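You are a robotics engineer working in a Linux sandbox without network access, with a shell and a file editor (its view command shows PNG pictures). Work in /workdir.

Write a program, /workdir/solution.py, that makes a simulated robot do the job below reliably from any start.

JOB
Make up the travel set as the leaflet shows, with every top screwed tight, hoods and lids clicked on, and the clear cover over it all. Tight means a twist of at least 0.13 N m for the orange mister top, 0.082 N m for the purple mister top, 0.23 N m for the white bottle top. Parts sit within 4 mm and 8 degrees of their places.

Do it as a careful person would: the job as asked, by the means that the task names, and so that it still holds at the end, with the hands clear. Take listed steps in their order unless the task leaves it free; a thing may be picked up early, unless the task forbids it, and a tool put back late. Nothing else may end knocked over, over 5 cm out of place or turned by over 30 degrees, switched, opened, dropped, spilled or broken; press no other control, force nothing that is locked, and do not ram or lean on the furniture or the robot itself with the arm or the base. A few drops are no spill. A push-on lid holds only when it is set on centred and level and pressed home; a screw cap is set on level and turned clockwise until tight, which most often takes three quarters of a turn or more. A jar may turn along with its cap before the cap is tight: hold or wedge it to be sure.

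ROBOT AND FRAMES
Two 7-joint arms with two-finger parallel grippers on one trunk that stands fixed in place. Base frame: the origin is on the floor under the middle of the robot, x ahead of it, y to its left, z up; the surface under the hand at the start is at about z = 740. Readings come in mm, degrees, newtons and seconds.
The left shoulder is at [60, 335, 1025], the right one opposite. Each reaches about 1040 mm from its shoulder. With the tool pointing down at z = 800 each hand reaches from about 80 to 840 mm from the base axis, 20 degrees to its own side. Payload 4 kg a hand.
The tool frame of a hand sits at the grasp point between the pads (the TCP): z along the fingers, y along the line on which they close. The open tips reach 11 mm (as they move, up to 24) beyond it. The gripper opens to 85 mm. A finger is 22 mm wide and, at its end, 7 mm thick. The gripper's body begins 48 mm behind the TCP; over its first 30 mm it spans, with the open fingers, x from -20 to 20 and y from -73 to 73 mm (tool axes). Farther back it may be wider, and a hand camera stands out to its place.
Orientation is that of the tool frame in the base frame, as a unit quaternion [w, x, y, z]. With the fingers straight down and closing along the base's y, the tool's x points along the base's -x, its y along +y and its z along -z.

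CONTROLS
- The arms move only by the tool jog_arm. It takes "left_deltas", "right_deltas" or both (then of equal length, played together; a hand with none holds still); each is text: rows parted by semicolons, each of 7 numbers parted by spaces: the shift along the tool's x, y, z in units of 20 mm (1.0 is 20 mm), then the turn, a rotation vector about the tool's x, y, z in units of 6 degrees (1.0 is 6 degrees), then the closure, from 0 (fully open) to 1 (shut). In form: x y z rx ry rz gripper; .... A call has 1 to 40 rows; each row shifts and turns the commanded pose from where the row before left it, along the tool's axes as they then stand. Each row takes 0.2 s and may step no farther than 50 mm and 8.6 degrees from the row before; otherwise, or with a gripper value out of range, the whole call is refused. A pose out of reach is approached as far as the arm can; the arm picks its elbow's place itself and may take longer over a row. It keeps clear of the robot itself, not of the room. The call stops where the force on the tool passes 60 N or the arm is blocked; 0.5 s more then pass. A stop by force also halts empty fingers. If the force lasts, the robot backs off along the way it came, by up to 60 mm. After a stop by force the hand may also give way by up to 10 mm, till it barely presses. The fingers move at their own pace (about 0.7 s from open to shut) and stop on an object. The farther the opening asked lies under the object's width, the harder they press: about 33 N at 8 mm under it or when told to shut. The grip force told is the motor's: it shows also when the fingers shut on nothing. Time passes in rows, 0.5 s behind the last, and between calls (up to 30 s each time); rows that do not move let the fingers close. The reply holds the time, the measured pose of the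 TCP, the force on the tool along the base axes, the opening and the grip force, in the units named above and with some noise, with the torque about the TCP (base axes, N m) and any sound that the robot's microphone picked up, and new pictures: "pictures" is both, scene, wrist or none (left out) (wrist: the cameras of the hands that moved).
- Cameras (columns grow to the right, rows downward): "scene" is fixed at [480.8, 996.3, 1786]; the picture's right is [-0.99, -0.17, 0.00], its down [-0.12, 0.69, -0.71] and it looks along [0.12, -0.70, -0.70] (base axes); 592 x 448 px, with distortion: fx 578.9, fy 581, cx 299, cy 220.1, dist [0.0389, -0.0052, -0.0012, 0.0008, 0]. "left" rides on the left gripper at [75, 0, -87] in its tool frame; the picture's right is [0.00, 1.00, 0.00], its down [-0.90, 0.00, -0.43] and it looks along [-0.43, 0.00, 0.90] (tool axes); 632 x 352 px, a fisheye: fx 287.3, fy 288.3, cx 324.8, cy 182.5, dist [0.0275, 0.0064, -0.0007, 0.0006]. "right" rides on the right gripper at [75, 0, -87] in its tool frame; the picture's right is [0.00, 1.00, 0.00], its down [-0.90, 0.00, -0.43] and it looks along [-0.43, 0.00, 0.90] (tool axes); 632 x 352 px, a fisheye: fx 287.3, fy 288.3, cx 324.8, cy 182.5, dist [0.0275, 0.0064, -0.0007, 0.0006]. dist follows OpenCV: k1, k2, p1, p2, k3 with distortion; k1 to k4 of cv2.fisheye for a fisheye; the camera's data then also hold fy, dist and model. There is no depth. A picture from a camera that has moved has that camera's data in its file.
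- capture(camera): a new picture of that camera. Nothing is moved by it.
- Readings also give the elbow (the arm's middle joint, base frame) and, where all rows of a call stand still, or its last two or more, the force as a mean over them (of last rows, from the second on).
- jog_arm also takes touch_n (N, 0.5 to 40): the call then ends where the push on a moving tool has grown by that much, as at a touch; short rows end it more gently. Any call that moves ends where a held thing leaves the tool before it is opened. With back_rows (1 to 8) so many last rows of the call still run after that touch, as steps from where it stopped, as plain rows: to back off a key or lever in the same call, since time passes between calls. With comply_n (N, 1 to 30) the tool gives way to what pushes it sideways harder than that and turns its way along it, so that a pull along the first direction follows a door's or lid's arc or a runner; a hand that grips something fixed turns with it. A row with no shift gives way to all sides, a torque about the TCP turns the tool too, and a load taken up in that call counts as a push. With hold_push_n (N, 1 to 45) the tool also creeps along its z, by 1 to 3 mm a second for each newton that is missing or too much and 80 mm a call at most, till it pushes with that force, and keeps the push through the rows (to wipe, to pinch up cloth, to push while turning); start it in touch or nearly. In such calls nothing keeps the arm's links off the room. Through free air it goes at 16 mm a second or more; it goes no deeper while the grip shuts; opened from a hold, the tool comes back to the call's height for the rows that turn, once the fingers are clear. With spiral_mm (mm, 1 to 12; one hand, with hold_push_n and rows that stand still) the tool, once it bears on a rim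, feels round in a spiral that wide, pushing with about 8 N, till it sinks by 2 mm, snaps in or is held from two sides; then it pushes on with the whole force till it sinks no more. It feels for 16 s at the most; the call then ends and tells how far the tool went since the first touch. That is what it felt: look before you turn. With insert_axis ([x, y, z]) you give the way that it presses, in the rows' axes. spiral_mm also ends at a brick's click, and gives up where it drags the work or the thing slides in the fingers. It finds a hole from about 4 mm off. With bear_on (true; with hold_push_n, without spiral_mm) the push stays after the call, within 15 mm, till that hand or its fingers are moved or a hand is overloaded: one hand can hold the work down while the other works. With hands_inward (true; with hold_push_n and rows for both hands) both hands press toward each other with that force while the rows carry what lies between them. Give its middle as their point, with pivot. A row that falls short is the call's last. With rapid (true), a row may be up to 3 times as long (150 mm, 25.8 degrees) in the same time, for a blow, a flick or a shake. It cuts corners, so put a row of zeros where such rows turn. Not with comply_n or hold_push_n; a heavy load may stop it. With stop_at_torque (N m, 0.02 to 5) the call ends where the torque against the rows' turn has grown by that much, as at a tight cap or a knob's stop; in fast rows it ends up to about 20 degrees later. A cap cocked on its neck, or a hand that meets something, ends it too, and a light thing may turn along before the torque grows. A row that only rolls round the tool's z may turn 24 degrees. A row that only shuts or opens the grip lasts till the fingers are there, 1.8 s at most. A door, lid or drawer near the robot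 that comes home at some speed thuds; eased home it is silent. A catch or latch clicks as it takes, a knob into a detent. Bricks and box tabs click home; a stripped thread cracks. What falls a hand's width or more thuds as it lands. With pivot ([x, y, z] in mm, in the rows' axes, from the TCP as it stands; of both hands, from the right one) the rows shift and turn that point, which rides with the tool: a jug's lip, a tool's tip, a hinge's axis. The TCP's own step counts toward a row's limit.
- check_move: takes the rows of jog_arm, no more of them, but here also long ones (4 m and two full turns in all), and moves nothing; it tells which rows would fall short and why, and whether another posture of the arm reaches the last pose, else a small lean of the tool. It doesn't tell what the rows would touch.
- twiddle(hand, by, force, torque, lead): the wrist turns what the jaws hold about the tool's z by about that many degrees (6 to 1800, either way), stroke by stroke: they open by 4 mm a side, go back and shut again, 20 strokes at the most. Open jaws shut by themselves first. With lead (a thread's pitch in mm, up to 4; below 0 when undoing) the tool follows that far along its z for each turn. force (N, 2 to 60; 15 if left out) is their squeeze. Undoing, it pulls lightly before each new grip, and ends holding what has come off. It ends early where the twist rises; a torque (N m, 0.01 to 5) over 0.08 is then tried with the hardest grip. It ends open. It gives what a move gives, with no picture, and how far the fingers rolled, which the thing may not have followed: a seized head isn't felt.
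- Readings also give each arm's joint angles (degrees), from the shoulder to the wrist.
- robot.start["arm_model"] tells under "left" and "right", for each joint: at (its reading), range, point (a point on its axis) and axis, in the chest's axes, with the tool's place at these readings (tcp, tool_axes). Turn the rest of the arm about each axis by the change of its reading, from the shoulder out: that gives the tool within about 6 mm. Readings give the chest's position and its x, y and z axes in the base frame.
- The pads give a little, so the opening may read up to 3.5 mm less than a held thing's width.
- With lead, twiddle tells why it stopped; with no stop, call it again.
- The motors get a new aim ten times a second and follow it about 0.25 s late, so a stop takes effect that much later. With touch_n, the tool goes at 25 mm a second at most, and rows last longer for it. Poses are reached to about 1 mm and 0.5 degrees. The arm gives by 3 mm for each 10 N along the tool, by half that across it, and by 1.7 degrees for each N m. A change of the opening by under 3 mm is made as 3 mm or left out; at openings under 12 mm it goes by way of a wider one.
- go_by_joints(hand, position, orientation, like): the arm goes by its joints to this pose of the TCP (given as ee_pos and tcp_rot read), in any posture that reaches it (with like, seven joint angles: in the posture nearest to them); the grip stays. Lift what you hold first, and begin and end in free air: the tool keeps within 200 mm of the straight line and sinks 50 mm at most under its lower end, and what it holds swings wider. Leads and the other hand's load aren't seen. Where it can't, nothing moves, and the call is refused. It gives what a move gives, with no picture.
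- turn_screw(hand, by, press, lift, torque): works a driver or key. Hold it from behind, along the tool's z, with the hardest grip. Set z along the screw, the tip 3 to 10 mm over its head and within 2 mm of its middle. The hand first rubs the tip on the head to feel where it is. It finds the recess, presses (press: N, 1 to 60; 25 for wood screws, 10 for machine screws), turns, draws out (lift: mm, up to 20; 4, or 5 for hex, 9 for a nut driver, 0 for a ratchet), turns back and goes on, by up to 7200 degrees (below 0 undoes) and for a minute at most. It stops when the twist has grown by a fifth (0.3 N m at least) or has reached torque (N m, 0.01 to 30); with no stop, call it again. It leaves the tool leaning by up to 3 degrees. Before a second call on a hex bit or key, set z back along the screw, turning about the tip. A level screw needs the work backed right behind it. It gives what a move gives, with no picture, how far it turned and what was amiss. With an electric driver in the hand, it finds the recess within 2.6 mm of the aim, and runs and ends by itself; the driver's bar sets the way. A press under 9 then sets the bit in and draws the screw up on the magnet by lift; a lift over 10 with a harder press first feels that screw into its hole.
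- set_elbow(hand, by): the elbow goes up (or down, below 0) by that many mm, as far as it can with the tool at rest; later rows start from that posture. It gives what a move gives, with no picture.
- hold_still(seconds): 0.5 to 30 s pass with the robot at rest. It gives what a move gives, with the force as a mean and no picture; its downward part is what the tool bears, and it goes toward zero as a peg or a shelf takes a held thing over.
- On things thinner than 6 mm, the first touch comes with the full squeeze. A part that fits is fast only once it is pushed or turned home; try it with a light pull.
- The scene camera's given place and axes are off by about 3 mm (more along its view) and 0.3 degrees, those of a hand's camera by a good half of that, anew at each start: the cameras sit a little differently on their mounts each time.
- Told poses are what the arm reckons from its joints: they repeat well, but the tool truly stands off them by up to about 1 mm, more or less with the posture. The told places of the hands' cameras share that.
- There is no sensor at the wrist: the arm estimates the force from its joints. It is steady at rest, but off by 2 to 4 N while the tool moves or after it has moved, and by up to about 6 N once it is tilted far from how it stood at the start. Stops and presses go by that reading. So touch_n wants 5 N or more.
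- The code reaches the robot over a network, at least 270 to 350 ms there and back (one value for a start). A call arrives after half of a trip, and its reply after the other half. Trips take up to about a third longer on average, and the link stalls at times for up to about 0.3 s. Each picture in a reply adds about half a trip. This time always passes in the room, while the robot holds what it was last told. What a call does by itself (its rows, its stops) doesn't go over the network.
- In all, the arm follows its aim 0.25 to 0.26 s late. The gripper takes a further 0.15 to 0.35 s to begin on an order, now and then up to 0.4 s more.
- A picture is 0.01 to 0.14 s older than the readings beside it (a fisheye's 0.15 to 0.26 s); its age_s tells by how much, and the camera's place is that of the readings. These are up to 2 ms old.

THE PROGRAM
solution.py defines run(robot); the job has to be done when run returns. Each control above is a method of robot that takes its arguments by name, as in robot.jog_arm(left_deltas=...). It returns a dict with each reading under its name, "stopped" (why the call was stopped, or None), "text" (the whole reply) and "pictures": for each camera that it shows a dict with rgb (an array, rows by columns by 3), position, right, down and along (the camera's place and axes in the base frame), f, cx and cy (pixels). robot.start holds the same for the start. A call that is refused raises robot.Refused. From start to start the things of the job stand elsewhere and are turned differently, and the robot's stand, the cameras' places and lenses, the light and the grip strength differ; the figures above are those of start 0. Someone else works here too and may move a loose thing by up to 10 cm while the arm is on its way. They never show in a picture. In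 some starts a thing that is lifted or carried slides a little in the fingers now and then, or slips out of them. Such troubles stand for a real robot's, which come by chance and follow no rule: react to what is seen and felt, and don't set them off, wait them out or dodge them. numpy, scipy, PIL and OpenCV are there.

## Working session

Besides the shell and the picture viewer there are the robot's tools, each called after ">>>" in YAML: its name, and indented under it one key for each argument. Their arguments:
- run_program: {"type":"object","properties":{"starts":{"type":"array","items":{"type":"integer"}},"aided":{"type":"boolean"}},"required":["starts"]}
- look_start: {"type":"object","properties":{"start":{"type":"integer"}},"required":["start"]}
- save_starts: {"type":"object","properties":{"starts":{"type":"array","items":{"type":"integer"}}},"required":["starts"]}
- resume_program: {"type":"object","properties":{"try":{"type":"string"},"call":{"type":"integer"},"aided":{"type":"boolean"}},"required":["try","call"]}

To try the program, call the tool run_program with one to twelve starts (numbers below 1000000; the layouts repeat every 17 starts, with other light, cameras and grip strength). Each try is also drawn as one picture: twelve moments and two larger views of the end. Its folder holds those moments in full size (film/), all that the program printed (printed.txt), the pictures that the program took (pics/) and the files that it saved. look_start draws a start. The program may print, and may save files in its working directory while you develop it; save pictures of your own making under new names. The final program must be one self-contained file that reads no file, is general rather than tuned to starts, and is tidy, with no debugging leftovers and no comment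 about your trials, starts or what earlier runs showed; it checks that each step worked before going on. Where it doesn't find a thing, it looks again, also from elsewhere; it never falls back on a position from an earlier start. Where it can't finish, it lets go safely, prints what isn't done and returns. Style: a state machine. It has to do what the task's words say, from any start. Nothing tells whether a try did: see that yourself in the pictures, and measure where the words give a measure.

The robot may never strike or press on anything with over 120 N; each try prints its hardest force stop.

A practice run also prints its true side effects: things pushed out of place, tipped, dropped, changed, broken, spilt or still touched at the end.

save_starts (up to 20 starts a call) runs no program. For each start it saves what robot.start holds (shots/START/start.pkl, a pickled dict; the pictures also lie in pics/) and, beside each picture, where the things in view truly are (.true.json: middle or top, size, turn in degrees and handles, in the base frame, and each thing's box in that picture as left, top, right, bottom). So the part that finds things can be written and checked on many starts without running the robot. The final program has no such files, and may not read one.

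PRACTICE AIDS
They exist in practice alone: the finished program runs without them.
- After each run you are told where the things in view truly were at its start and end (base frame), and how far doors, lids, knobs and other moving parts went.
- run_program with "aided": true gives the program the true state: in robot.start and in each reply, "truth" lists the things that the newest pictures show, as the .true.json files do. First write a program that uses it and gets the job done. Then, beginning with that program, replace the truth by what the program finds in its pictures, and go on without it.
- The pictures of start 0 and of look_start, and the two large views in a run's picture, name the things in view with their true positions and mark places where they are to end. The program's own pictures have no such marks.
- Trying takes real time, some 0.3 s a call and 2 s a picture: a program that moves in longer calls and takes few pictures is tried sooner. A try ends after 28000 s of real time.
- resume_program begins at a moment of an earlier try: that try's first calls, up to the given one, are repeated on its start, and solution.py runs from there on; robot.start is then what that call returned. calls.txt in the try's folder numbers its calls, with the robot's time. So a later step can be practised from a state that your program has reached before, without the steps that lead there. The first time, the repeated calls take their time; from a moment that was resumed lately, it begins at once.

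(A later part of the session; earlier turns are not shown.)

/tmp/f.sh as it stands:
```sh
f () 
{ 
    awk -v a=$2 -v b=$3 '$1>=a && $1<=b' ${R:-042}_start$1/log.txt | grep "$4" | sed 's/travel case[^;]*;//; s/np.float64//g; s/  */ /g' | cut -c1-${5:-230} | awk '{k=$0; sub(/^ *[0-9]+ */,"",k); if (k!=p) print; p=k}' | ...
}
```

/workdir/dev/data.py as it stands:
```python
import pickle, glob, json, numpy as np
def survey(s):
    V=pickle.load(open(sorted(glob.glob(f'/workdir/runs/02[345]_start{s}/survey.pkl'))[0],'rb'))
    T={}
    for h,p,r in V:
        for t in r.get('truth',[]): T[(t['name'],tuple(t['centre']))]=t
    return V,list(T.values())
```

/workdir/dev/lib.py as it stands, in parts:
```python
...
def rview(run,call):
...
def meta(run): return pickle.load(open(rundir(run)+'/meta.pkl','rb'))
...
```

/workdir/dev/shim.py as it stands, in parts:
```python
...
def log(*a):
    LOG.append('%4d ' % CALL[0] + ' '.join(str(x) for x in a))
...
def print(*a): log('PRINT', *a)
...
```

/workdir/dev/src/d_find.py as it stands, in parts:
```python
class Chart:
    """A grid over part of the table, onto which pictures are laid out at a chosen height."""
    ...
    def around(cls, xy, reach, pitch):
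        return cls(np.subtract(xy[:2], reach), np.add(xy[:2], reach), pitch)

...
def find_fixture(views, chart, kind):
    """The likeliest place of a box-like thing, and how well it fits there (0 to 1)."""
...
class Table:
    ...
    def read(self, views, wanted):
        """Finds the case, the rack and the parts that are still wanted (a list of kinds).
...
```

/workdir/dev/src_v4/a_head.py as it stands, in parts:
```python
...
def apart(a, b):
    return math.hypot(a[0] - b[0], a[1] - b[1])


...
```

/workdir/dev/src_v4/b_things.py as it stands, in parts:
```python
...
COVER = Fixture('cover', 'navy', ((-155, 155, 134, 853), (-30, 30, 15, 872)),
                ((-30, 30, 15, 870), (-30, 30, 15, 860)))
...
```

```bash
cd /workdir/runs; R=045; . /tmp/f.sh; f 40 417 650 'DROP\|TROUBLE\|inspected\|plan \|world' 330 22; echo; f 41 23 100 'DROP\|TROUBLE\|inspected\|plan \|world' 900 8; echo; f 41 735 790 '' 220 22; echo;  f 44 703 896 'DROP\|TROUBLE\|inspected\|plan ' 260 30
```

```text
 417 !! DROP 9 [693. 19. 821.]
 432 world ['case(703.6,31.3,740.0 y-84.5 ax0.0,0.0)', 'rack(726.0,-272.0,740.0 y-90.0 ax0.0,0.0)', 'spatula(725.0,-303.0,746.0 y-90.0 ax0.0,0.0)', 'dropper(726.0,-355.0,746.0 y-90.0 ax0.0,0.0)', 'cover(672.0,421.0,740.0 y-12.0 ax0.0,0.0)', 'funnel(576.0,276.0,740.0 y0.0 ax0.0,0.0)', 'pot lid(658.0,258.0,740.0 y0.0 ax0.0,0.0)', 
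 438 inspected choose white bot(685.9,17.3,771.5 y94.8 t89 az-175)
 438 plan left white bot(524.0,-190.0,740.0 y0.0 ax0.0,0.0) take [ 524. -190. 759.] h-48.5 l37.0 r0.0 leave [734.5 34.3 844. ] h8.0 l37.0 r0.0 Hold(lean=37, height=19, short=0.0) 
 528 plan left white bot(586.0,-252.0,740.0 y0.0 ax0.0,0.0) take [ 586. -252. 759.] h-48.1 l37.0 r0.0 leave [742.1 -27. 844. ] h-28.0 l37.0 r0.0 Hold(lean=37, height=19, short=0.0) 
 600 !! TROUBLE choose no hand has room or reach for the white bottle top
 615 world ['case(703.6,31.7,740.0 y-84.5 ax0.0,0.0)', 'rack(729.0,-269.0,740.0 y-93.0 ax0.0,0.0)', 'spatula(727.2,-302.0,746.0 y-93.0 ax0.0,0.0)', 'dropper(724.6,-355.9,746.0 y-93.0 ax0.0,0.0)', 'cover(672.0,418.0,740.0 y-9.0 ax0.0,0.0)', 'funnel(576.0,276.0,740.0 y0.0 ax0.0,0.0)', 'pot lid(748.0,280.0,740.0 y0.0 ax0.0,0.0)', '
 621 !! TROUBLE inspect no white bottle top is where one seemed to be
 636 world ['case(704.2,31.6,740.0 y-84.5 ax0.0,0.0)', 'rack(726.0,-272.0,740.0 y-93.0 ax0.0,0.0)', 'spatula(726.2,-307.0,746.0 y-93.0 ax0.0,0.0)', 'dropper(724.6,-353.9,746.0 y-93.0 ax0.0,0.0)', 'cover(672.0,421.0,740.0 y-12.0 ax0.0,0.0)', 'funnel(576.0,276.0,740.0 y0.0 ax0.0,0.0)', 'pot lid(746.0,280.0,740.0 y0.0 ax0.0,0.0)', 
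 642 inspected choose white bot(686.8,17.0,771.5 y-85.0 t89 az-175)
 642 !! TROUBLE choose no hand has room or reach for the white bottle top

 23 !! DROP 0 [644. -65. 783.]
 38 world ['case(737.9,54.2,740.0 y-98.8 ax0.0,0.0)', 'rack(735.0,-257.0,740.0 y-75.0 ax0.0,0.0)', 'purple mi(712.0,-173.9,818.0 y-75.0 ax0.0,0.0)', 'orange mi(726.2,-226.0,818.0 y-75.0 ax0.0,0.0)', 'spatula(744.1,-291.8,746.0 y-75.0 ax0.0,0.0)', 'dropper(757.0,-337.1,746.0 y-75.0 ax0.0,0.0)', 'cover(792.0,397.0,740.0 y0.0 ax0.0,0.0)', 'green bot(598.0,34.0,740.0 y0.0 ax0.0,0.0)', 'yellow bo(550.0,-134.0,740.0 y0.0 ax0.0,0.0)', 'pink bott(596.0,-44.0,740.0 y0.0 ax0.0,0.0)', 'funnel(544.0,252.0,740.0 y0.0 ax0.0,0.0)', 'pot lid(656.0,280.0,740.0 y0.0 ax0.0,0.0)', 'pot lid(756.0,278.0,740.0 y0.0 ax0.0,0.0)', 'cream pot(590.0,100.0,740.0 y0.0 ax0.0,0.0)', 'cream pot(532.0,190.0,740.0 y0.0 ax0.0,0.0)', 'purple ho(748.0,-398.0,740.0 y0.0 ax0.0,0.0)', 'orange ho(634.0,-284.0,740.0 y0.0 ax0.0,0.0)', 'white bot(558.0,-268.0,740.0 y0.0 ax0.0,0.0)', 'white bot(600.0,-344.0,740.0 y0.0 ax0.0,0.0)', '
 45 inspected choose mister bo(618.2,-74.7,758.6 y-76.1 t92 az-166)
 45 plan left mister bo(626.0,-222.0,740.0 y0.0 ax0.0,0.0) take [ 626. -222. 800.] h-44.5 l37.0 r0.0 leave [786.8 168.1 808. ] h-12.9 l37.0 r0.0 Hold(lean=37, height=60, short=0.0) 
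 91 !! TROUBLE choose no hand has room or reach for the mister bottle

 735 . jog l 2309s [715.4 105. 786.5] h-11.2 l24.5 r-0.0 F [1.9, -1.2, 0.5] o 49.6 0.1 J 
 736 . jog l 2310s [714.7 104.7 813.5] h-11.2 l24.5 r-0.0 F [2.9, 0.4, -0.6] o 49.6 0.0 J 
 736 == check cream pot at well 7
 737 . jog l 2312s [715. 105.7 900.7] h-11.2 l24.5 r-0.0 F [1.2, 0.7, -0.4] o 49.6 0.1 J 
 738 . jog l 2315s [714.8 105.5 900.5] h-19.8 l36.9 r0.0 F [0.9, -0.4, -0.5] o 65.6 0.1 J 
 738 truth mister bottle [591, -108] y103 t90 [733, 780]; cream pot [714, 104] y-99 t0 [758, 788]; cream pot [725, 169] y-71 t0 [758, 788]
 738 case case(737.8,54.4,740.0 y-98.7 ax0.0,0.0) s0.90
 738 fit cream pot(714.1,104.6,758.0 y-98.7 ax0.0,0.0) -> cream pot(714.4,105.2,758.0 y-98.7 ax-0.2,-0.5) top [714.33 104.96 787.97] s0.56
 738 PRINT done: cream pot at well 7
 738 == choose pot lid at well 6
 738 plan left pot lid(756.0,280.0,740.0 y0.0 ax0.0,0.0) take [756. 280. 757.] h-4.5 l25.0 r0.0 leave [724. 169.8 799. ] h-14.0 l25.0 r0.0 Hold(lean=25, height=17, short=0.0) 
 738 == approach pot lid at well 6
 739 . jog l 2317s [713.8 105.5 949.6] h-19.8 l36.9 r0.0 F [1.0, 0.5, -0.4] o 65.6 0.1 J 
 740 . go_ l 2319s [756. 279.6 949.7] h-4.8 l25.1 r-0.2 F [1.7, 0.8, 0.5] o 65.6 0.1 J [-21 50 -54 70 52 56 -30] 
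 741 . jog l 2321s [756. 280.4 949.9] h-4.3 l25.2 r-0.1 F [1.8, 0.6, 0.4] o 57.9 0.0 J 
 741 truth mister bottle [591, -108] y103 t90 [733, 780]
 742 . jog l 2326s [762.8 281.6 817.1] h-3.2 l26.2 r6.0 F [2.3, 0.2, 4.3] o 58.4 1.8 J ['stops so far: 1', 'stopped in row 10 (left hand): the arm was blocked (hand on something outside); the commanded pose is now the me
 742 !! TROUBLE approach the left arm stopped: stopped in row 10 (left hand): the arm was blocked (hand on something outside); the commanded pose is now the measured one
 742 PRINT approach: the left arm stopped: stopped in row 10 (left hand): the arm was blocked (hand on something outside); the commanded pose is now the measured one
 742 == recover pot lid at well 6
 743 . jog l 2327s [762.6 282.1 817.8] h-3.3 l26.6 r5.5 F [2.1, 1.4, 3.2] o 58.9 1.0 J ['stops so far: 1']
 744 . jog l 2330s [762.6 280.5 947.8] h-3.4 l26.6 r5.3 F [2.6, 0.2, -0.5] o 58.9 0.2 J ['stops so far: 1']

 703 !! DROP 14 [619. 196. 794.]
 724 inspected choose pot lid(557.5,231.0,751.0 y0.0 t180 az-180)
 724 plan left pot lid(557.5,231.0,751.0 y0.0 t180 az-180) take [557.5 231. 757. ] h-110.0 l-45.0 r0.0 leave [543.5 115. 762. ] h-0.0 l49.0 r0.0 Hold(lean=135, height=(-6.0), short=(0.0)) VIA pot lid(549.5,115.0,762.4 y0.0 t86 az-0)
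 743 inspected choose pot lid(580.8,107.8,751.0 y0.0 t180 az-180)
 743 plan left pot lid(580.8,107.8,751.0 y0.0 t180 az-180) take [580.8 107.8 757. ] h-120.0 l-45.0 r0.0 leave [553.5 110. 762. ] h-0.0 l49.0 r0.0 Hold(lean=135, height=(-6.0), short=(0.0)) VIA pot lid(559.5,110.0,762.4 y0.0 t86 az-0)
 762 inspected choose pot lid(580.3,117.4,751.0 y0.0 t180 az-180)
 762 plan left pot lid(580.3,117.4,751.0 y0.0 t180 az-180) take [578.6 114.5 753.2] h-120.0 l-25.0 r0.0 leave [557.1 115. 765.6] h0.0 l69.0 r0.0 Hold(lean=155, height=(-2.1666666666666665), short=(3.333333333333334)) VIA pot lid(559.5,115.0,762.4 y0.0 t86 az-0
 781 inspected choose pot lid(592.3,115.4,751.0 y0.0 t180 az-180)
 781 plan left pot lid(592.3,115.4,751.0 y0.0 t180 az-180) take [589. 109.6 753.2] h-120.0 l-25.0 r0.0 leave [556.9 115. 768.9] h0.0 l69.0 r0.0 Hold(lean=155, height=(-2.1666666666666665), short=(6.666666666666668)) VIA pot lid(559.5,115.0,762.4 y0.0 t86 az-0)
 800 inspected choose pot lid(593.8,122.6,751.0 y0.0 t180 az-180)
 800 plan left pot lid(593.8,122.6,751.0 y0.0 t180 az-180) take [590.6 122. 757. ] h10.0 l65.0 r0.0 leave [573.3 88.3 765.4] h45.0 l-29.0 r0.0 Hold(lean=-115, height=(-6.0), short=(-3.333333333333333)) VIA pot lid(568.9,83.9,762.4 y225.0 t86 az-135)
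 818 inspected choose pot lid(538.7,66.5,751.0 y0.0 t180 az-180)
 818 plan left pot lid(538.7,66.5,751.0 y0.0 t180 az-180) take [538.7 66.5 757. ] h-120.0 l-45.0 r0.0 leave [538.5 65. 762. ] h0.0 l49.0 r0.0 Hold(lean=135, height=(-6.0), short=(0.0)) VIA pot lid(544.5,65.0,762.4 y0.0 t86 az-0)
 838 inspected choose pot lid(576.5,52.1,751.0 y0.0 t180 az-180)
 838 plan left pot lid(576.5,52.1,751.0 y0.0 t180 az-180) take [576.5 52.1 753.2] h-120.0 l-25.0 r0.0 leave [567.4 50. 762.3] h0.0 l69.0 r0.0 Hold(lean=155, height=(-2.1666666666666665), short=(0.0)) VIA pot lid(569.5,50.0,762.4 y0.0 t86 az-0)
 857 inspected choose pot lid(601.4,42.9,751.0 y0.0 t180 az-180)
 857 plan left pot lid(601.4,42.9,751.0 y0.0 t180 az-180) take [599.8 40. 753.2] h-120.0 l-25.0 r0.0 leave [577.1 30. 765.6] h0.0 l69.0 r0.0 Hold(lean=155, height=(-2.1666666666666665), short=(3.333333333333334)) VIA pot lid(579.5,30.0,762.4 y0.0 t86 az-0)
 877 inspected choose pot lid(613.1,23.4,751.0 y0.0 t180 az-180)
 877 plan left pot lid(613.1,23.4,751.0 y0.0 t180 az-180) take [609.8 17.7 753.2] h-120.0 l-25.0 r0.0 leave [576.9 25. 768.9] h0.0 l69.0 r0.0 Hold(lean=155, height=(-2.1666666666666665), short=(6.666666666666668)) VIA pot lid(579.5,25.0,762.4 y0.0 t86 az-0)
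 896 inspected choose pot lid(611.1,16.0,751.0 y0.0 t180 az-180)
```

```bash
cd /workdir/runs; grep -E "plan .* pot lid.*VIA|inspected .* pot lid" 04[1-4]*/log.txt | sed 's/np.float64//g; s/  */ /g; s/\/log.txt//; s/_start/_/; s/Hold(.*VIA/VIA/; s/pot lid//g' | cut -c1-190 | head -50; R=045; . /tmp/f.sh; f 44 724 738 '\. ' 150 20; f 41 744 800 'world\|plan \|TROUBLE' 420 8; f 41 0 800 'truth.*cover' 100 3; ls 045_start41/pics | tail -3
```

```text
041_0:1005 inspected fasten (715.4,150.6,782.0 y-95.2 ax0.0,0.0)
041_0:1026 inspected fasten (715.3,150.7,782.0 y-95.4 ax0.0,0.0)
041_0:1047 inspected fasten (715.8,150.7,782.0 y-95.4 ax0.0,0.0)
041_0:1068 inspected fasten (715.3,150.3,782.0 y-95.2 ax0.0,0.0)
041_0:1089 inspected fasten (715.6,150.8,782.0 y-95.4 ax0.0,0.0)
041_0:1110 inspected fasten (715.5,150.9,782.0 y-95.4 ax0.0,0.0)
041_0:1131 inspected fasten (715.8,150.7,782.0 y-95.5 ax0.0,0.0)
041_10: 783 inspected choose (637.7,227.6,740.0 y0.0 ax0.0,0.0)
041_10: 837 inspected choose (748.7,294.0,740.0 y0.0 ax0.0,0.0)
041_10: 879 inspected fasten (671.7,93.6,782.0 y-77.7 ax0.0,0.0)
041_10: 900 inspected fasten (671.5,94.0,782.0 y-77.7 ax0.0,0.0)
041_10: 921 inspected fasten (671.8,94.0,782.0 y-77.7 ax0.0,0.0)
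041_10: 942 inspected fasten (671.5,93.4,782.0 y-77.7 ax0.0,0.0)
041_10: 963 inspected fasten (670.9,93.9,782.0 y-77.8 ax0.0,0.0)
041_10: 984 inspected fasten (671.7,93.9,782.0 y-77.7 ax0.0,0.0)
041_11:3163 inspected fasten (707.3,172.3,782.0 y-92.4 ax0.0,0.0)
041_11:3184 inspected fasten (707.3,172.3,782.0 y-92.7 ax0.0,0.0)
041_11:3205 inspected fasten (707.5,172.0,782.0 y-92.7 ax0.0,0.0)
041_11:3226 inspected fasten (707.1,172.4,782.0 y-92.4 ax0.0,0.0)
041_11:3247 inspected fasten (707.4,172.1,782.0 y-92.7 ax0.0,0.0)
041_11:3268 inspected fasten (707.5,172.4,782.0 y-92.7 ax0.0,0.0)
041_11:3289 inspected fasten (707.1,172.1,782.0 y-92.5 ax0.0,0.0)
041_12: 957 inspected fasten (695.3,180.0,782.0 y-91.1 ax0.0,0.0)
041_12: 978 inspected fasten (695.7,180.4,782.0 y-91.2 ax0.0,0.0)
041_12: 999 inspected fasten (695.7,180.4,782.0 y-91.2 ax0.0,0.0)
041_12:1020 inspected fasten (695.5,179.8,782.0 y-91.2 ax0.0,0.0)
041_12:1043 inspected fasten (695.6,180.4,782.0 y-91.2 ax0.0,0.0)
041_12:1064 inspected fasten (695.6,180.1,782.0 y-91.2 ax0.0,0.0)
041_12:1085 inspected fasten (695.3,180.3,782.0 y-91.1 ax0.0,0.0)
041_12:1132 inspected choose (629.0,273.0,740.0 y0.0 ax0.0,0.0)
041_13: 899 inspected fasten (651.2,143.1,782.0 y-75.0 ax0.0,0.0)
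041_13: 920 inspected fasten (651.3,143.3,782.0 y-74.9 ax0.0,0.0)
041_13: 941 inspected fasten (651.3,143.3,782.0 y-74.8 ax0.0,0.0)
041_13: 962 inspected fasten (651.2,143.2,782.0 y-75.0 ax0.0,0.0)
041_13: 983 inspected fasten (651.6,143.8,782.0 y-74.9 ax0.0,0.0)
041_13:1004 inspected fasten (651.8,143.2,782.0 y-74.9 ax0.0,0.0)
041_13:1025 inspected fasten (651.1,143.1,782.0 y-74.9 ax0.0,0.0)
041_14:1431 inspected fasten (648.5,96.8,782.0 y-88.2 ax0.0,0.0)
041_14:1452 inspected fasten (648.4,96.5,782.0 y-88.2 ax0.0,0.0)
041_14:1473 inspected fasten (649.0,97.1,782.0 y-88.4 ax0.0,0.0)
041_14:1494 inspected fasten (648.4,96.8,782.0 y-88.2 ax0.0,0.0)
041_14:1515 inspected fasten (648.4,96.4,782.0 y-88.1 ax0.0,0.0)
041_14:1536 inspected fasten (649.0,97.0,782.0 y-88.3 ax0.0,0.0)
041_14:1557 inspected fasten (648.2,97.0,782.0 y-88.1 ax0.0,0.0)
041_2: 835 inspected choose (659.7,262.4,740.0 y0.0 ax0.0,0.0)
041_2: 876 inspected fasten (681.9,142.5,782.0 y-82.0 ax0.0,0.0)
041_2: 897 inspected fasten (682.0,142.5,782.0 y-82.0 ax0.0,0.0)
041_2: 918 inspected fasten (682.3,142.2,782.0 y-82.1 ax0.0,0.0)
041_2: 939 inspected fasten (682.1,142.4,782.0 y-82.1 ax0.0,0.0)
041_2: 960 inspected fasten (682.1,142.5,782.0 y-82.1 ax0.0,0.0)
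 724 . jog l 1978s [502.3 151.5 884.5] h-11.8 l31.1 r-0.3 F [0.7, -0.9, 2.5] o 85.2 0.1 J 
 724 plan left pot lid(557.5,231.0,751.0 y0.0 t180 az-180) take [557.5 231. 757. ] h-110.0 l-45.0 r0.0 leave [543.5 115. 762. ] h-0.0 l49.0 r0.0 Hold(
 725 . jog l 2000s [502. 151.3 949.5] h-11.8 l31.1 r-0.3 F [1.1, -0.5, 0.0] o 85.2 0.0 J 
 726 . go_ l 2006s [558.2 231.3 949.4] h-109.9 l4.9 r-0.2 F [1.6, -1.1, 0.9] o 85.2 0.0 J [-27 64 -95 78 62 97 55] 
 727 . jog l 2008s [558.1 231.3 949.3] h-109.9 l4.8 r-0.1 F [1.6, -1.0, 1.0] o 58.5 0.1 J 
 728 . jog l 2011s [557.2 230.3 773. ] h-110.0 l5.0 r0.4 F [1.8, -0.6, 2.0] o 58.5 0.0 J 
 729 . jog l 2014s [558.1 231. 771.3] h-110.0 l-45.1 r0.2 F [2.4, 0.1, 3.0] o 58.5 0.1 J 
 730 . jog l 2015s [558.5 231. 757.5] h-110.0 l-45.0 r0.2 F [1.7, 0.6, 1.9] o 58.5 0.1 J {'touch_n': 8} 
 731 . jog l 2018s [558.5 231.2 757.9] h-110.0 l-45.0 r0.2 F [1.2, 1.0, 4.4] o 45.2 34.5 J 
 732 . jog l 2019s [557.8 231.2 768.7] h-110.0 l-44.9 r0.3 F [2.9, 0.0, -0.4] o 45.2 33.9 J 
 733 . jog l 2028s [545.1 142.2 781.2] h-26.5 l26.8 r0.0 F [1.2, -1.1, 1.0] o 45.2 34.5 J 
 734 . jog l 2031s [541.9 114.7 776.6] h-0.2 l49.0 r0.1 F [2.5, 0.3, 1.0] o 45.2 34.8 J 
 735 . jog l 2034s [542.3 115.3 761.9] h-0.3 l49.3 r-0.0 F [0.5, -0.2, 1.2] o 45.2 34.4 J {'touch_n': 6} ["stopped in row 9 (left hand): the force on 
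 736 . jog l 2035s [542.5 115.3 761.9] h-0.1 l49.3 r0.0 F [0.8, -0.3, 0.8] o 52.0 0.1 J 
 737 . jog l 2037s [541.7 115.8 792.2] h-0.1 l49.3 r0.0 F [3.3, -0.9, 0.2] o 52.0 0.0 J 
 738 . jog l 2040s [542.2 114.6 950.2] h-0.2 l49.3 r-0.1 F [1.3, 0.3, -0.6] o 52.0 0.1 J 
 757 world ['case(738.1,54.0,740.0 y-98.8 ax0.0,0.0)', 'rack(744.0,-263.0,740.0 y-78.0 ax0.0,0.0)', 'spatula(751.3,-298.2,746.0 y-78.0 ax0.0,0.0)', 'dropper(760.7,-345.1,746.0 y-78.0 ax0.0,0.0)', 'funnel(544.0,252.0,740.0 y0.0 ax0.0,0.0)', 'pot lid(756.0,278.0,740.0 y0.0 ax0.0,0.0)', 'pot lid(656.0,282.0,740.0 y0.0 ax0.0,0.0)', 'mister bo(787.0,167.9,748.0 y-98.8 ax0.0,0.0)', 'green bot(768.8,49.3,748.0 y-98.9 ax0.0,
 757 plan left pot lid(756.0,278.0,740.0 y0.0 ax0.0,0.0) take [756. 278. 757.] h-4.7 l25.0 r0.0 leave [724.5 169.4 799. ] h-14.0 l25.0 r0.0 Hold(lean=25, height=17, short=0.0) 
 761 !! TROUBLE approach the left arm stopped: stopped in row 10 (left hand): the arm was blocked (hand on something outside); the commanded pose is now the measured one
 776 world ['case(738.1,54.0,740.0 y-98.8 ax0.0,0.0)', 'rack(744.0,-266.0,740.0 y-78.0 ax0.0,0.0)', 'spatula(750.3,-298.2,746.0 y-78.0 ax0.0,0.0)', 'dropper(761.7,-345.1,746.0 y-78.0 ax0.0,0.0)', 'funnel(544.0,252.0,740.0 y0.0 ax0.0,0.0)', 'pot lid(656.0,282.0,740.0 y0.0 ax0.0,0.0)', 'pot lid(758.0,278.0,740.0 y0.0 ax0.0,0.0)', 'mister bo(787.1,167.8,748.0 y-98.8 ax0.0,0.0)', 'green bot(768.8,49.2,748.0 y-98.9 ax0.0,
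 776 plan left pot lid(758.0,278.0,740.0 y0.0 ax0.0,0.0) take [758. 278. 757.] h-4.7 l25.0 r0.0 leave [724.6 169.4 799. ] h-14.0 l25.0 r0.0 Hold(lean=25, height=17, short=0.0) 
 800 plan left pot lid(656.0,282.0,740.0 y0.0 ax0.0,0.0) take [656. 282. 757.] h-5.1 l25.0 r0.0 leave [714. 105.2 799. ] h-43.4 l25.0 r0.0 Hold(lean=25, height=17, short=0.0) 
941_right.png
948_right.json
948_right.png
```

```bash
cd /workdir/runs; grep -E -A40 "plan .* pot lid.*VIA" 04[1-4]*/log.txt | grep -E "VIA pot lid|inspected .* pot lid" | sed 's/np.float64//g; s/  */ /g; s/\/log.txt//; s/_start/_/; s/Hold(.*VIA/VIA/; s/pot lid//g' | grep -v fasten | cut -c1-190 | head -24; cd ..; cat > dev/t_cov.py <<'E'
exec(open('/workdir/dev/lib.py').read())
import re
out=[]
for d in sorted(glob.glob('/workdir/runs/043_*'))+sorted(glob.glob('/workdir/runs/045_*'))[:6]:
    run=d.split('/')[-1]; M=meta(run); L=open(d+'/log.txt').read().split('\n'); row=[]
    for i,l in enumerate(L):
        m=re.match(r' *(\d+) == approach (.*)',l)
        if not m or 'cover' in m[2]: continue
        c0=int(m[1]); st=M['states'].get(c0); c=min([k for k in M if isinstance(k,int) and k>c0],default=None)
        cov=[t for t in st['loose'] if t[0]=='cover'] if st else []
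        if not cov or c is None: continue
        xy=np.array(cov[0][1])
        if apart(xy,M[c][1]['position'])>260: continue
        v=rview(run,c); r,s=find_fixture([v],Chart.around(xy,125,2.5),COVER)
        row.append('%.0f:%.2f/%.0f'%(apart(xy,v.origin),s,apart(r.xy,xy)))
    print(run,*row)
E
python dev/t_cov.py; grep -n "def find_fixture" -A22 dev/src/d_find.py
```

```text
042_25:1119 plan right (540.7,174.0,751.0 y0.0 t180 az-180) take [540.7 174. 753.2] h140.0 l-25.0 r0.0 leave [542.4 175. 762.3] h0.0 l69.0 r0.0 VIA (544.5,175.0,762.4 y0.0 t86 az-0)
042_25-1139 inspected choose (578.9,178.6,751.0 y0.0 t180 az-180)
042_25:1139 plan left (578.9,178.6,751.0 y0.0 t180 az-180) take [575.6 178. 757. ] h10.0 l65.0 r0.0 leave [635. 238.3 765.4] h-90.0 l-29.0 r0.0 VIA (635.0,244.5,762.4 y90.0 t86 az90)
042_25-1157 inspected choose (643.7,277.0,751.0 y0.0 t180 az-180)
042_25:1157 plan left (643.7,277.0,751.0 y0.0 t180 az-180) take [643.7 277. 757. ] h90.0 l-45.0 r0.0 leave [636.9 266.9 762. ] h45.0 l49.0 r0.0 VIA (641.1,271.1,762.4 y45.0 t86 az45)
042_25:1186 plan left (643.8,277.0,751.0 y0.0 t180 az-180) take [643.8 277. 757. ] h90.0 l-45.0 r0.0 leave [636.9 266.9 762. ] h45.0 l49.0 r0.0 VIA (641.1,271.1,762.4 y45.0 t86 az45)
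042_25:1212 plan left (643.5,277.0,751.0 y0.0 t180 az-180) take [643.5 277. 757. ] h90.0 l-45.0 r0.0 leave [636.9 266.9 762. ] h45.0 l49.0 r0.0 VIA (641.1,271.1,762.4 y45.0 t86 az45)
042_25-1232 inspected choose (669.3,288.1,751.0 y0.0 t180 az-180)
042_25:1232 plan left (669.3,288.1,751.0 y0.0 t180 az-180) take [666.2 289.2 757. ] h-20.0 l55.0 r0.0 leave [670. 301.7 765.4] h90.0 l-39.0 r0.0 VIA (670.0,295.5,762.4 y270.0 t86 az-90)
042_25-1251 inspected choose (668.4,255.8,751.0 y0.0 t180 az-180)
042_25:1251 plan left (668.4,255.8,751.0 y0.0 t180 az-180) take [665.5 257.5 757. ] h-30.0 l55.0 r0.0 leave [670. 266.7 765.4] h90.0 l-39.0 r0.0 VIA (670.0,260.5,762.4 y270.0 t86 az-90)
042_25-1269 inspected choose (662.1,228.5,751.0 y0.0 t180 az-180)
042_25:1269 plan left (662.1,228.5,751.0 y0.0 t180 az-180) take [660.9 231.7 757. ] h-70.0 l65.0 r0.0 leave [660. 238.3 765.4] h-90.0 l-29.0 r0.0 VIA (660.0,244.5,762.4 y90.0 t86 az90)
042_25-1287 inspected choose (653.0,278.5,751.0 y0.0 t180 az-180)
042_25:1287 plan left (653.0,278.5,751.0 y0.0 t180 az-180) take [653. 278.5 757. ] h90.0 l-45.0 r0.0 leave [646.9 271.9 762. ] h45.0 l49.0 r0.0 VIA (651.1,276.1,762.4 y45.0 t86 az45)
042_25-1305 inspected choose (680.3,294.6,751.0 y0.0 t180 az-180)
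042_4: 726 plan left (660.8,221.2,751.2 y229.5 t30 az139) take [660.8 222.5 765.9] h-31.4 l34.5 r0.0 leave [666.6 284.4 753.2] h-4.8 l5.0 r0.0 VIA (660.0,285.0,740.0 y0.0 ax-0.0,-0.0)
042_4- 745 inspected choose (659.7,286.1,740.0 y0.0 ax0.0,0.0)
043_start26 171:0.44/21 148:0.42/16 175:0.56/8 223:0.37/25
043_start27
043_start28 154:0.60/2 168:0.65/2 237:0.55/4
043_start29 236:0.59/4 150:0.66/4 152:0.67/4 162:0.46/15
043_start30 120:0.74/0 121:0.65/4 211:0.08/149 210:0.08/98
043_start31 228:0.62/4 121:0.71/2 124:0.69/2 157:0.60/4
043_start32 175:0.60/2 152:0.68/0 212:0.60/2
043_start33 165:0.64/2 233:0.10/149 174:0.62/4
043_start34
043_start35 196:0.59/13 123:0.71/13
043_start36 198:0.61/13 153:0.64/13 230:0.62/15
043_start37 247:0.53/2 116:0.67/2 147:0.66/2 151:0.35/23
045_start38 152:0.62/2 171:0.64/2 226:0.55/6
045_start39 257:0.58/5 229:0.11/149 119:0.72/2 167:0.63/2
045_start40
045_start41
045_start42 177:0.60/4 147:0.65/4 231:0.56/6
045_start43 170:0.38/26 174:0.51/8 224:0.56/2 225:0.33/23
81:def find_fixture(views, chart, kind):
82-    """The likeliest place of a box-like thing, and how well it fits there (0 to 1)."""
83-    layers = []
84-    for *_, z in kind.marks:
85-        total, weights = 0.0, 0.0
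86-        for view in views:
87-            pixels = chart.pixels(view, z)
88-            weight = chart.weight(view, z) * view.sample(view.free, pixels)
89-            total, weights = total + weight * view.sample(view.likeness(kind.colour), pixels), weights + weight
90-        layers.append((total / (weights + 0.01)).astype(np.float32))
91-    dx, dy = chart.offsets(max(math.hypot(max(-a, b), w / 2) for a, b, w, _ in kind.marks) + 12)
92-    best = (-1.0, None, None)
93-    for yaw in np.arange(-90, 90, 3.0):
94-        u, v = np.tensordot(turn(-yaw)[:2, :2], (dx, dy), 1)
95-        score = 0.0
96-        for layer, (a, b, w, _) in zip(layers, kind.marks):
97-            out = np.maximum(np.abs(u - (a + b) / 2) - (b - a) / 2, np.abs(v) - w / 2)
98-            inside = np.clip(0.5 - out / chart.pitch, 0, 1)
99-            border = np.clip(0.5 - (out - 10) / chart.pitch, 0, 1) - inside
100-            kernel = inside / inside.sum() - 0.7 * border / border.sum()
101-            score = score + cv2.filter2D(layer, -1, kernel.astype(np.float32), borderType=cv2.BORDER_CONSTANT)
102-        (xy, value), = chart.peaks(score / len(layers), 1, 1)
103-        best = max(best, (value, xy, yaw), key=lambda entry: entry[0])
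```

```bash
cd /workdir; ls v | head -40 | tr '\n' ' '; find . -iname "*leaf*" | head; python - <<'E'
exec(open('/workdir/dev/lib.py').read())
import inspect
print(open('/workdir/dev/cam.py').read()[-600:])
E
grep -n "def without_leaflet" -A22 dev/src/*.py | cut -c1-170
```

```text
a.png a1.png a2.png b.png c.png m0.png m1.png m2.png        x=int(round(w/2+k*step/res-.5)); y=int(round(h/2+k*step/res-.5))
        c=(0,255,255) if k==0 else col
        cv2.line(o,(x,0),(x,h),c,1); cv2.line(o,(0,y),(w,y),c,1)
    return cv2.addWeighted(im,.7,o,.3,0)
def tile(ims,n):
    h=max(i.shape[0] for i in ims); w=max(i.shape[1] for i in ims)
    ims=[np.pad(i,((0,h-i.shape[0]),(0,w-i.shape[1]),(0,0))) for i in ims]
    while len(ims)%n: ims.append(np.zeros_like(ims[0]))
    return np.vstack([np.hstack(ims[i:i+n]) for i in range(0,len(ims),n)])
def save(name,im): cv2.imwrite('/workdir/v/'+name+'.png',np.ascontiguousarray(im[:,:,::-1]))

dev/src/c_view.py:60:    def without_leaflet(self):
dev/src/c_view.py-61-        """The same view, blind where a wide sheet of paper comes into it from the far side."""
dev/src/c_view.py-62-        paper = cv2.morphologyEx(np.uint8(self.likeness('paper') > 0.5), cv2.MORPH_OPEN, np.ones((3, 3), np.uint8))
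dev/src/c_view.py-63-        mask = np.zeros_like(paper)
dev/src/c_view.py-64-        for border in cv2.findContours(paper, cv2.RETR_EXTERNAL, cv2.CHAIN_APPROX_SIMPLE)[0]:
dev/src/c_view.py-65-            if border[..., 1].min() < 3 and max(cv2.minAreaRect(border)[1]) > 90:
dev/src/c_view.py-66-                cv2.fillConvexPoly(mask, cv2.convexHull(border), 1)
dev/src/c_view.py-67-        return self._blind(mask, 3)
dev/src/c_view.py-68-
dev/src/c_view.py-69-    def _table_colour(self, white):
dev/src/c_view.py-70-        """Log colour of the bare table top, against which all other colours are judged."""
dev/src/c_view.py-71-        x, y = np.meshgrid(np.arange(505, 900, 6.0), np.arange(-460, 560, 6.0))
dev/src/c_view.py-72-        pixels = self.project(np.stack([x, y, np.full_like(x, TABLE)], -1))
dev/src/c_view.py-73-        colours = self.sample(self.log, pixels)[self.sample(self.free, pixels) > 0.99]
dev/src/c_view.py-74-        if len(colours) < 50:
dev/src/c_view.py-75-            return np.full(3, 5.0) if white is None else white
dev/src/c_view.py-76-        tint = chroma(colours)
dev/src/c_view.py-77-        usual = np.median(tint, 0) if white is None else chroma(white)
dev/src/c_view.py-78-        for _ in range(3):
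dev/src/c_view.py-79-            distance = np.linalg.norm(tint - usual, axis=1)
dev/src/c_view.py-80-            bare = distance <= max(0.06, np.percentile(distance, 5))
dev/src/c_view.py-81-            usual = np.median(tint[bare], 0)
dev/src/c_view.py-82-        return np.median(colours[bare], 0)
```

View /workdir/start0/pics/000_scene.png

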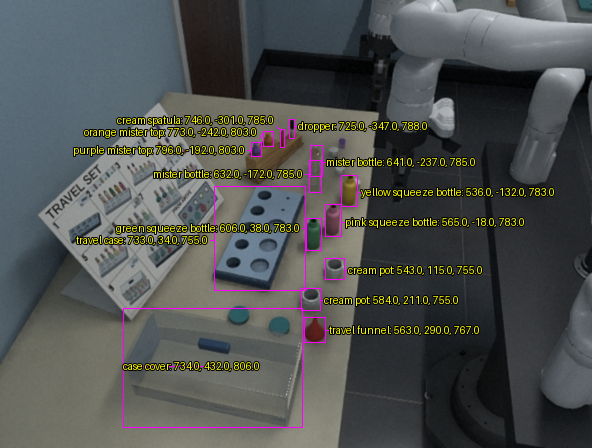

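```bash
cd /workdir; ls runs | head -8 | tr '\n' ' '; for d in runs/00[1-3]*; do echo $d $(ls $d $d/pics | tr '\n' ' ' | cut -c1-400); done; python - <<'E'
import cv2,glob,numpy as np
best=[]
for f in glob.glob('/workdir/runs/00[1-4]*/pics/*.png'):
    if 'scene' in f: continue
    im=cv2.imread(f); g=im.min(2); best.append(((g>150).mean()*(cv2.Laplacian(g,cv2.CV_32F).std()),f))
for b in sorted(best)[::-1][:6]: print(b)
E
```

```text
002_start9 003_start0 004_start0 005_start0 006_start9 007_start9 008_start9 009_start9 runs/002_start9 runs/002_start9: pics runs/002_start9/pics: 000_left.json 000_left.png 000_right.json 000_right.png 000_scene.json 000_scene.png
runs/003_start0 runs/003_start0: a0.pkl a1.pkl a2.pkl a3.pkl a4.pkl a5.pkl a6.pkl a7.pkl a8.pkl a9.pkl calls.txt film film.png pics printed.txt solution.py runs/003_start0/pics: 000_left.json 000_left.png 000_right.json 000_right.png 000_scene.json 000_scene.png 003_left.json 003_left.png 004_scene.json 004_scene.png 006_left.json 006_left.png 008_left.json 008_left.png 011_left.json 011_left.png 013_left.json 0
(np.float64(10.891905415078712), '/workdir/runs/002_start9/pics/000_left.png')
(np.float64(5.729177069729162), '/workdir/runs/003_start0/pics/003_left.png')
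(np.float64(5.075582484690037), '/workdir/runs/004_start0/pics/000_left.png')
(np.float64(5.075582484690037), '/workdir/runs/003_start0/pics/000_left.png')
(np.float64(4.6181120168079035), '/workdir/runs/004_start0/pics/000_right.png')
(np.float64(4.6181120168079035), '/workdir/runs/003_start0/pics/000_right.png')
```

```bash
cd /workdir; python - <<'E'
import cv2
im=cv2.imread('/workdir/runs/003_start0/pics/003_left.png'); cv2.imwrite('/workdir/v/a.png',cv2.resize(im,None,fx=2.2,fy=2.2,interpolation=cv2.INTER_CUBIC))
E
```

```text
(no output)
```

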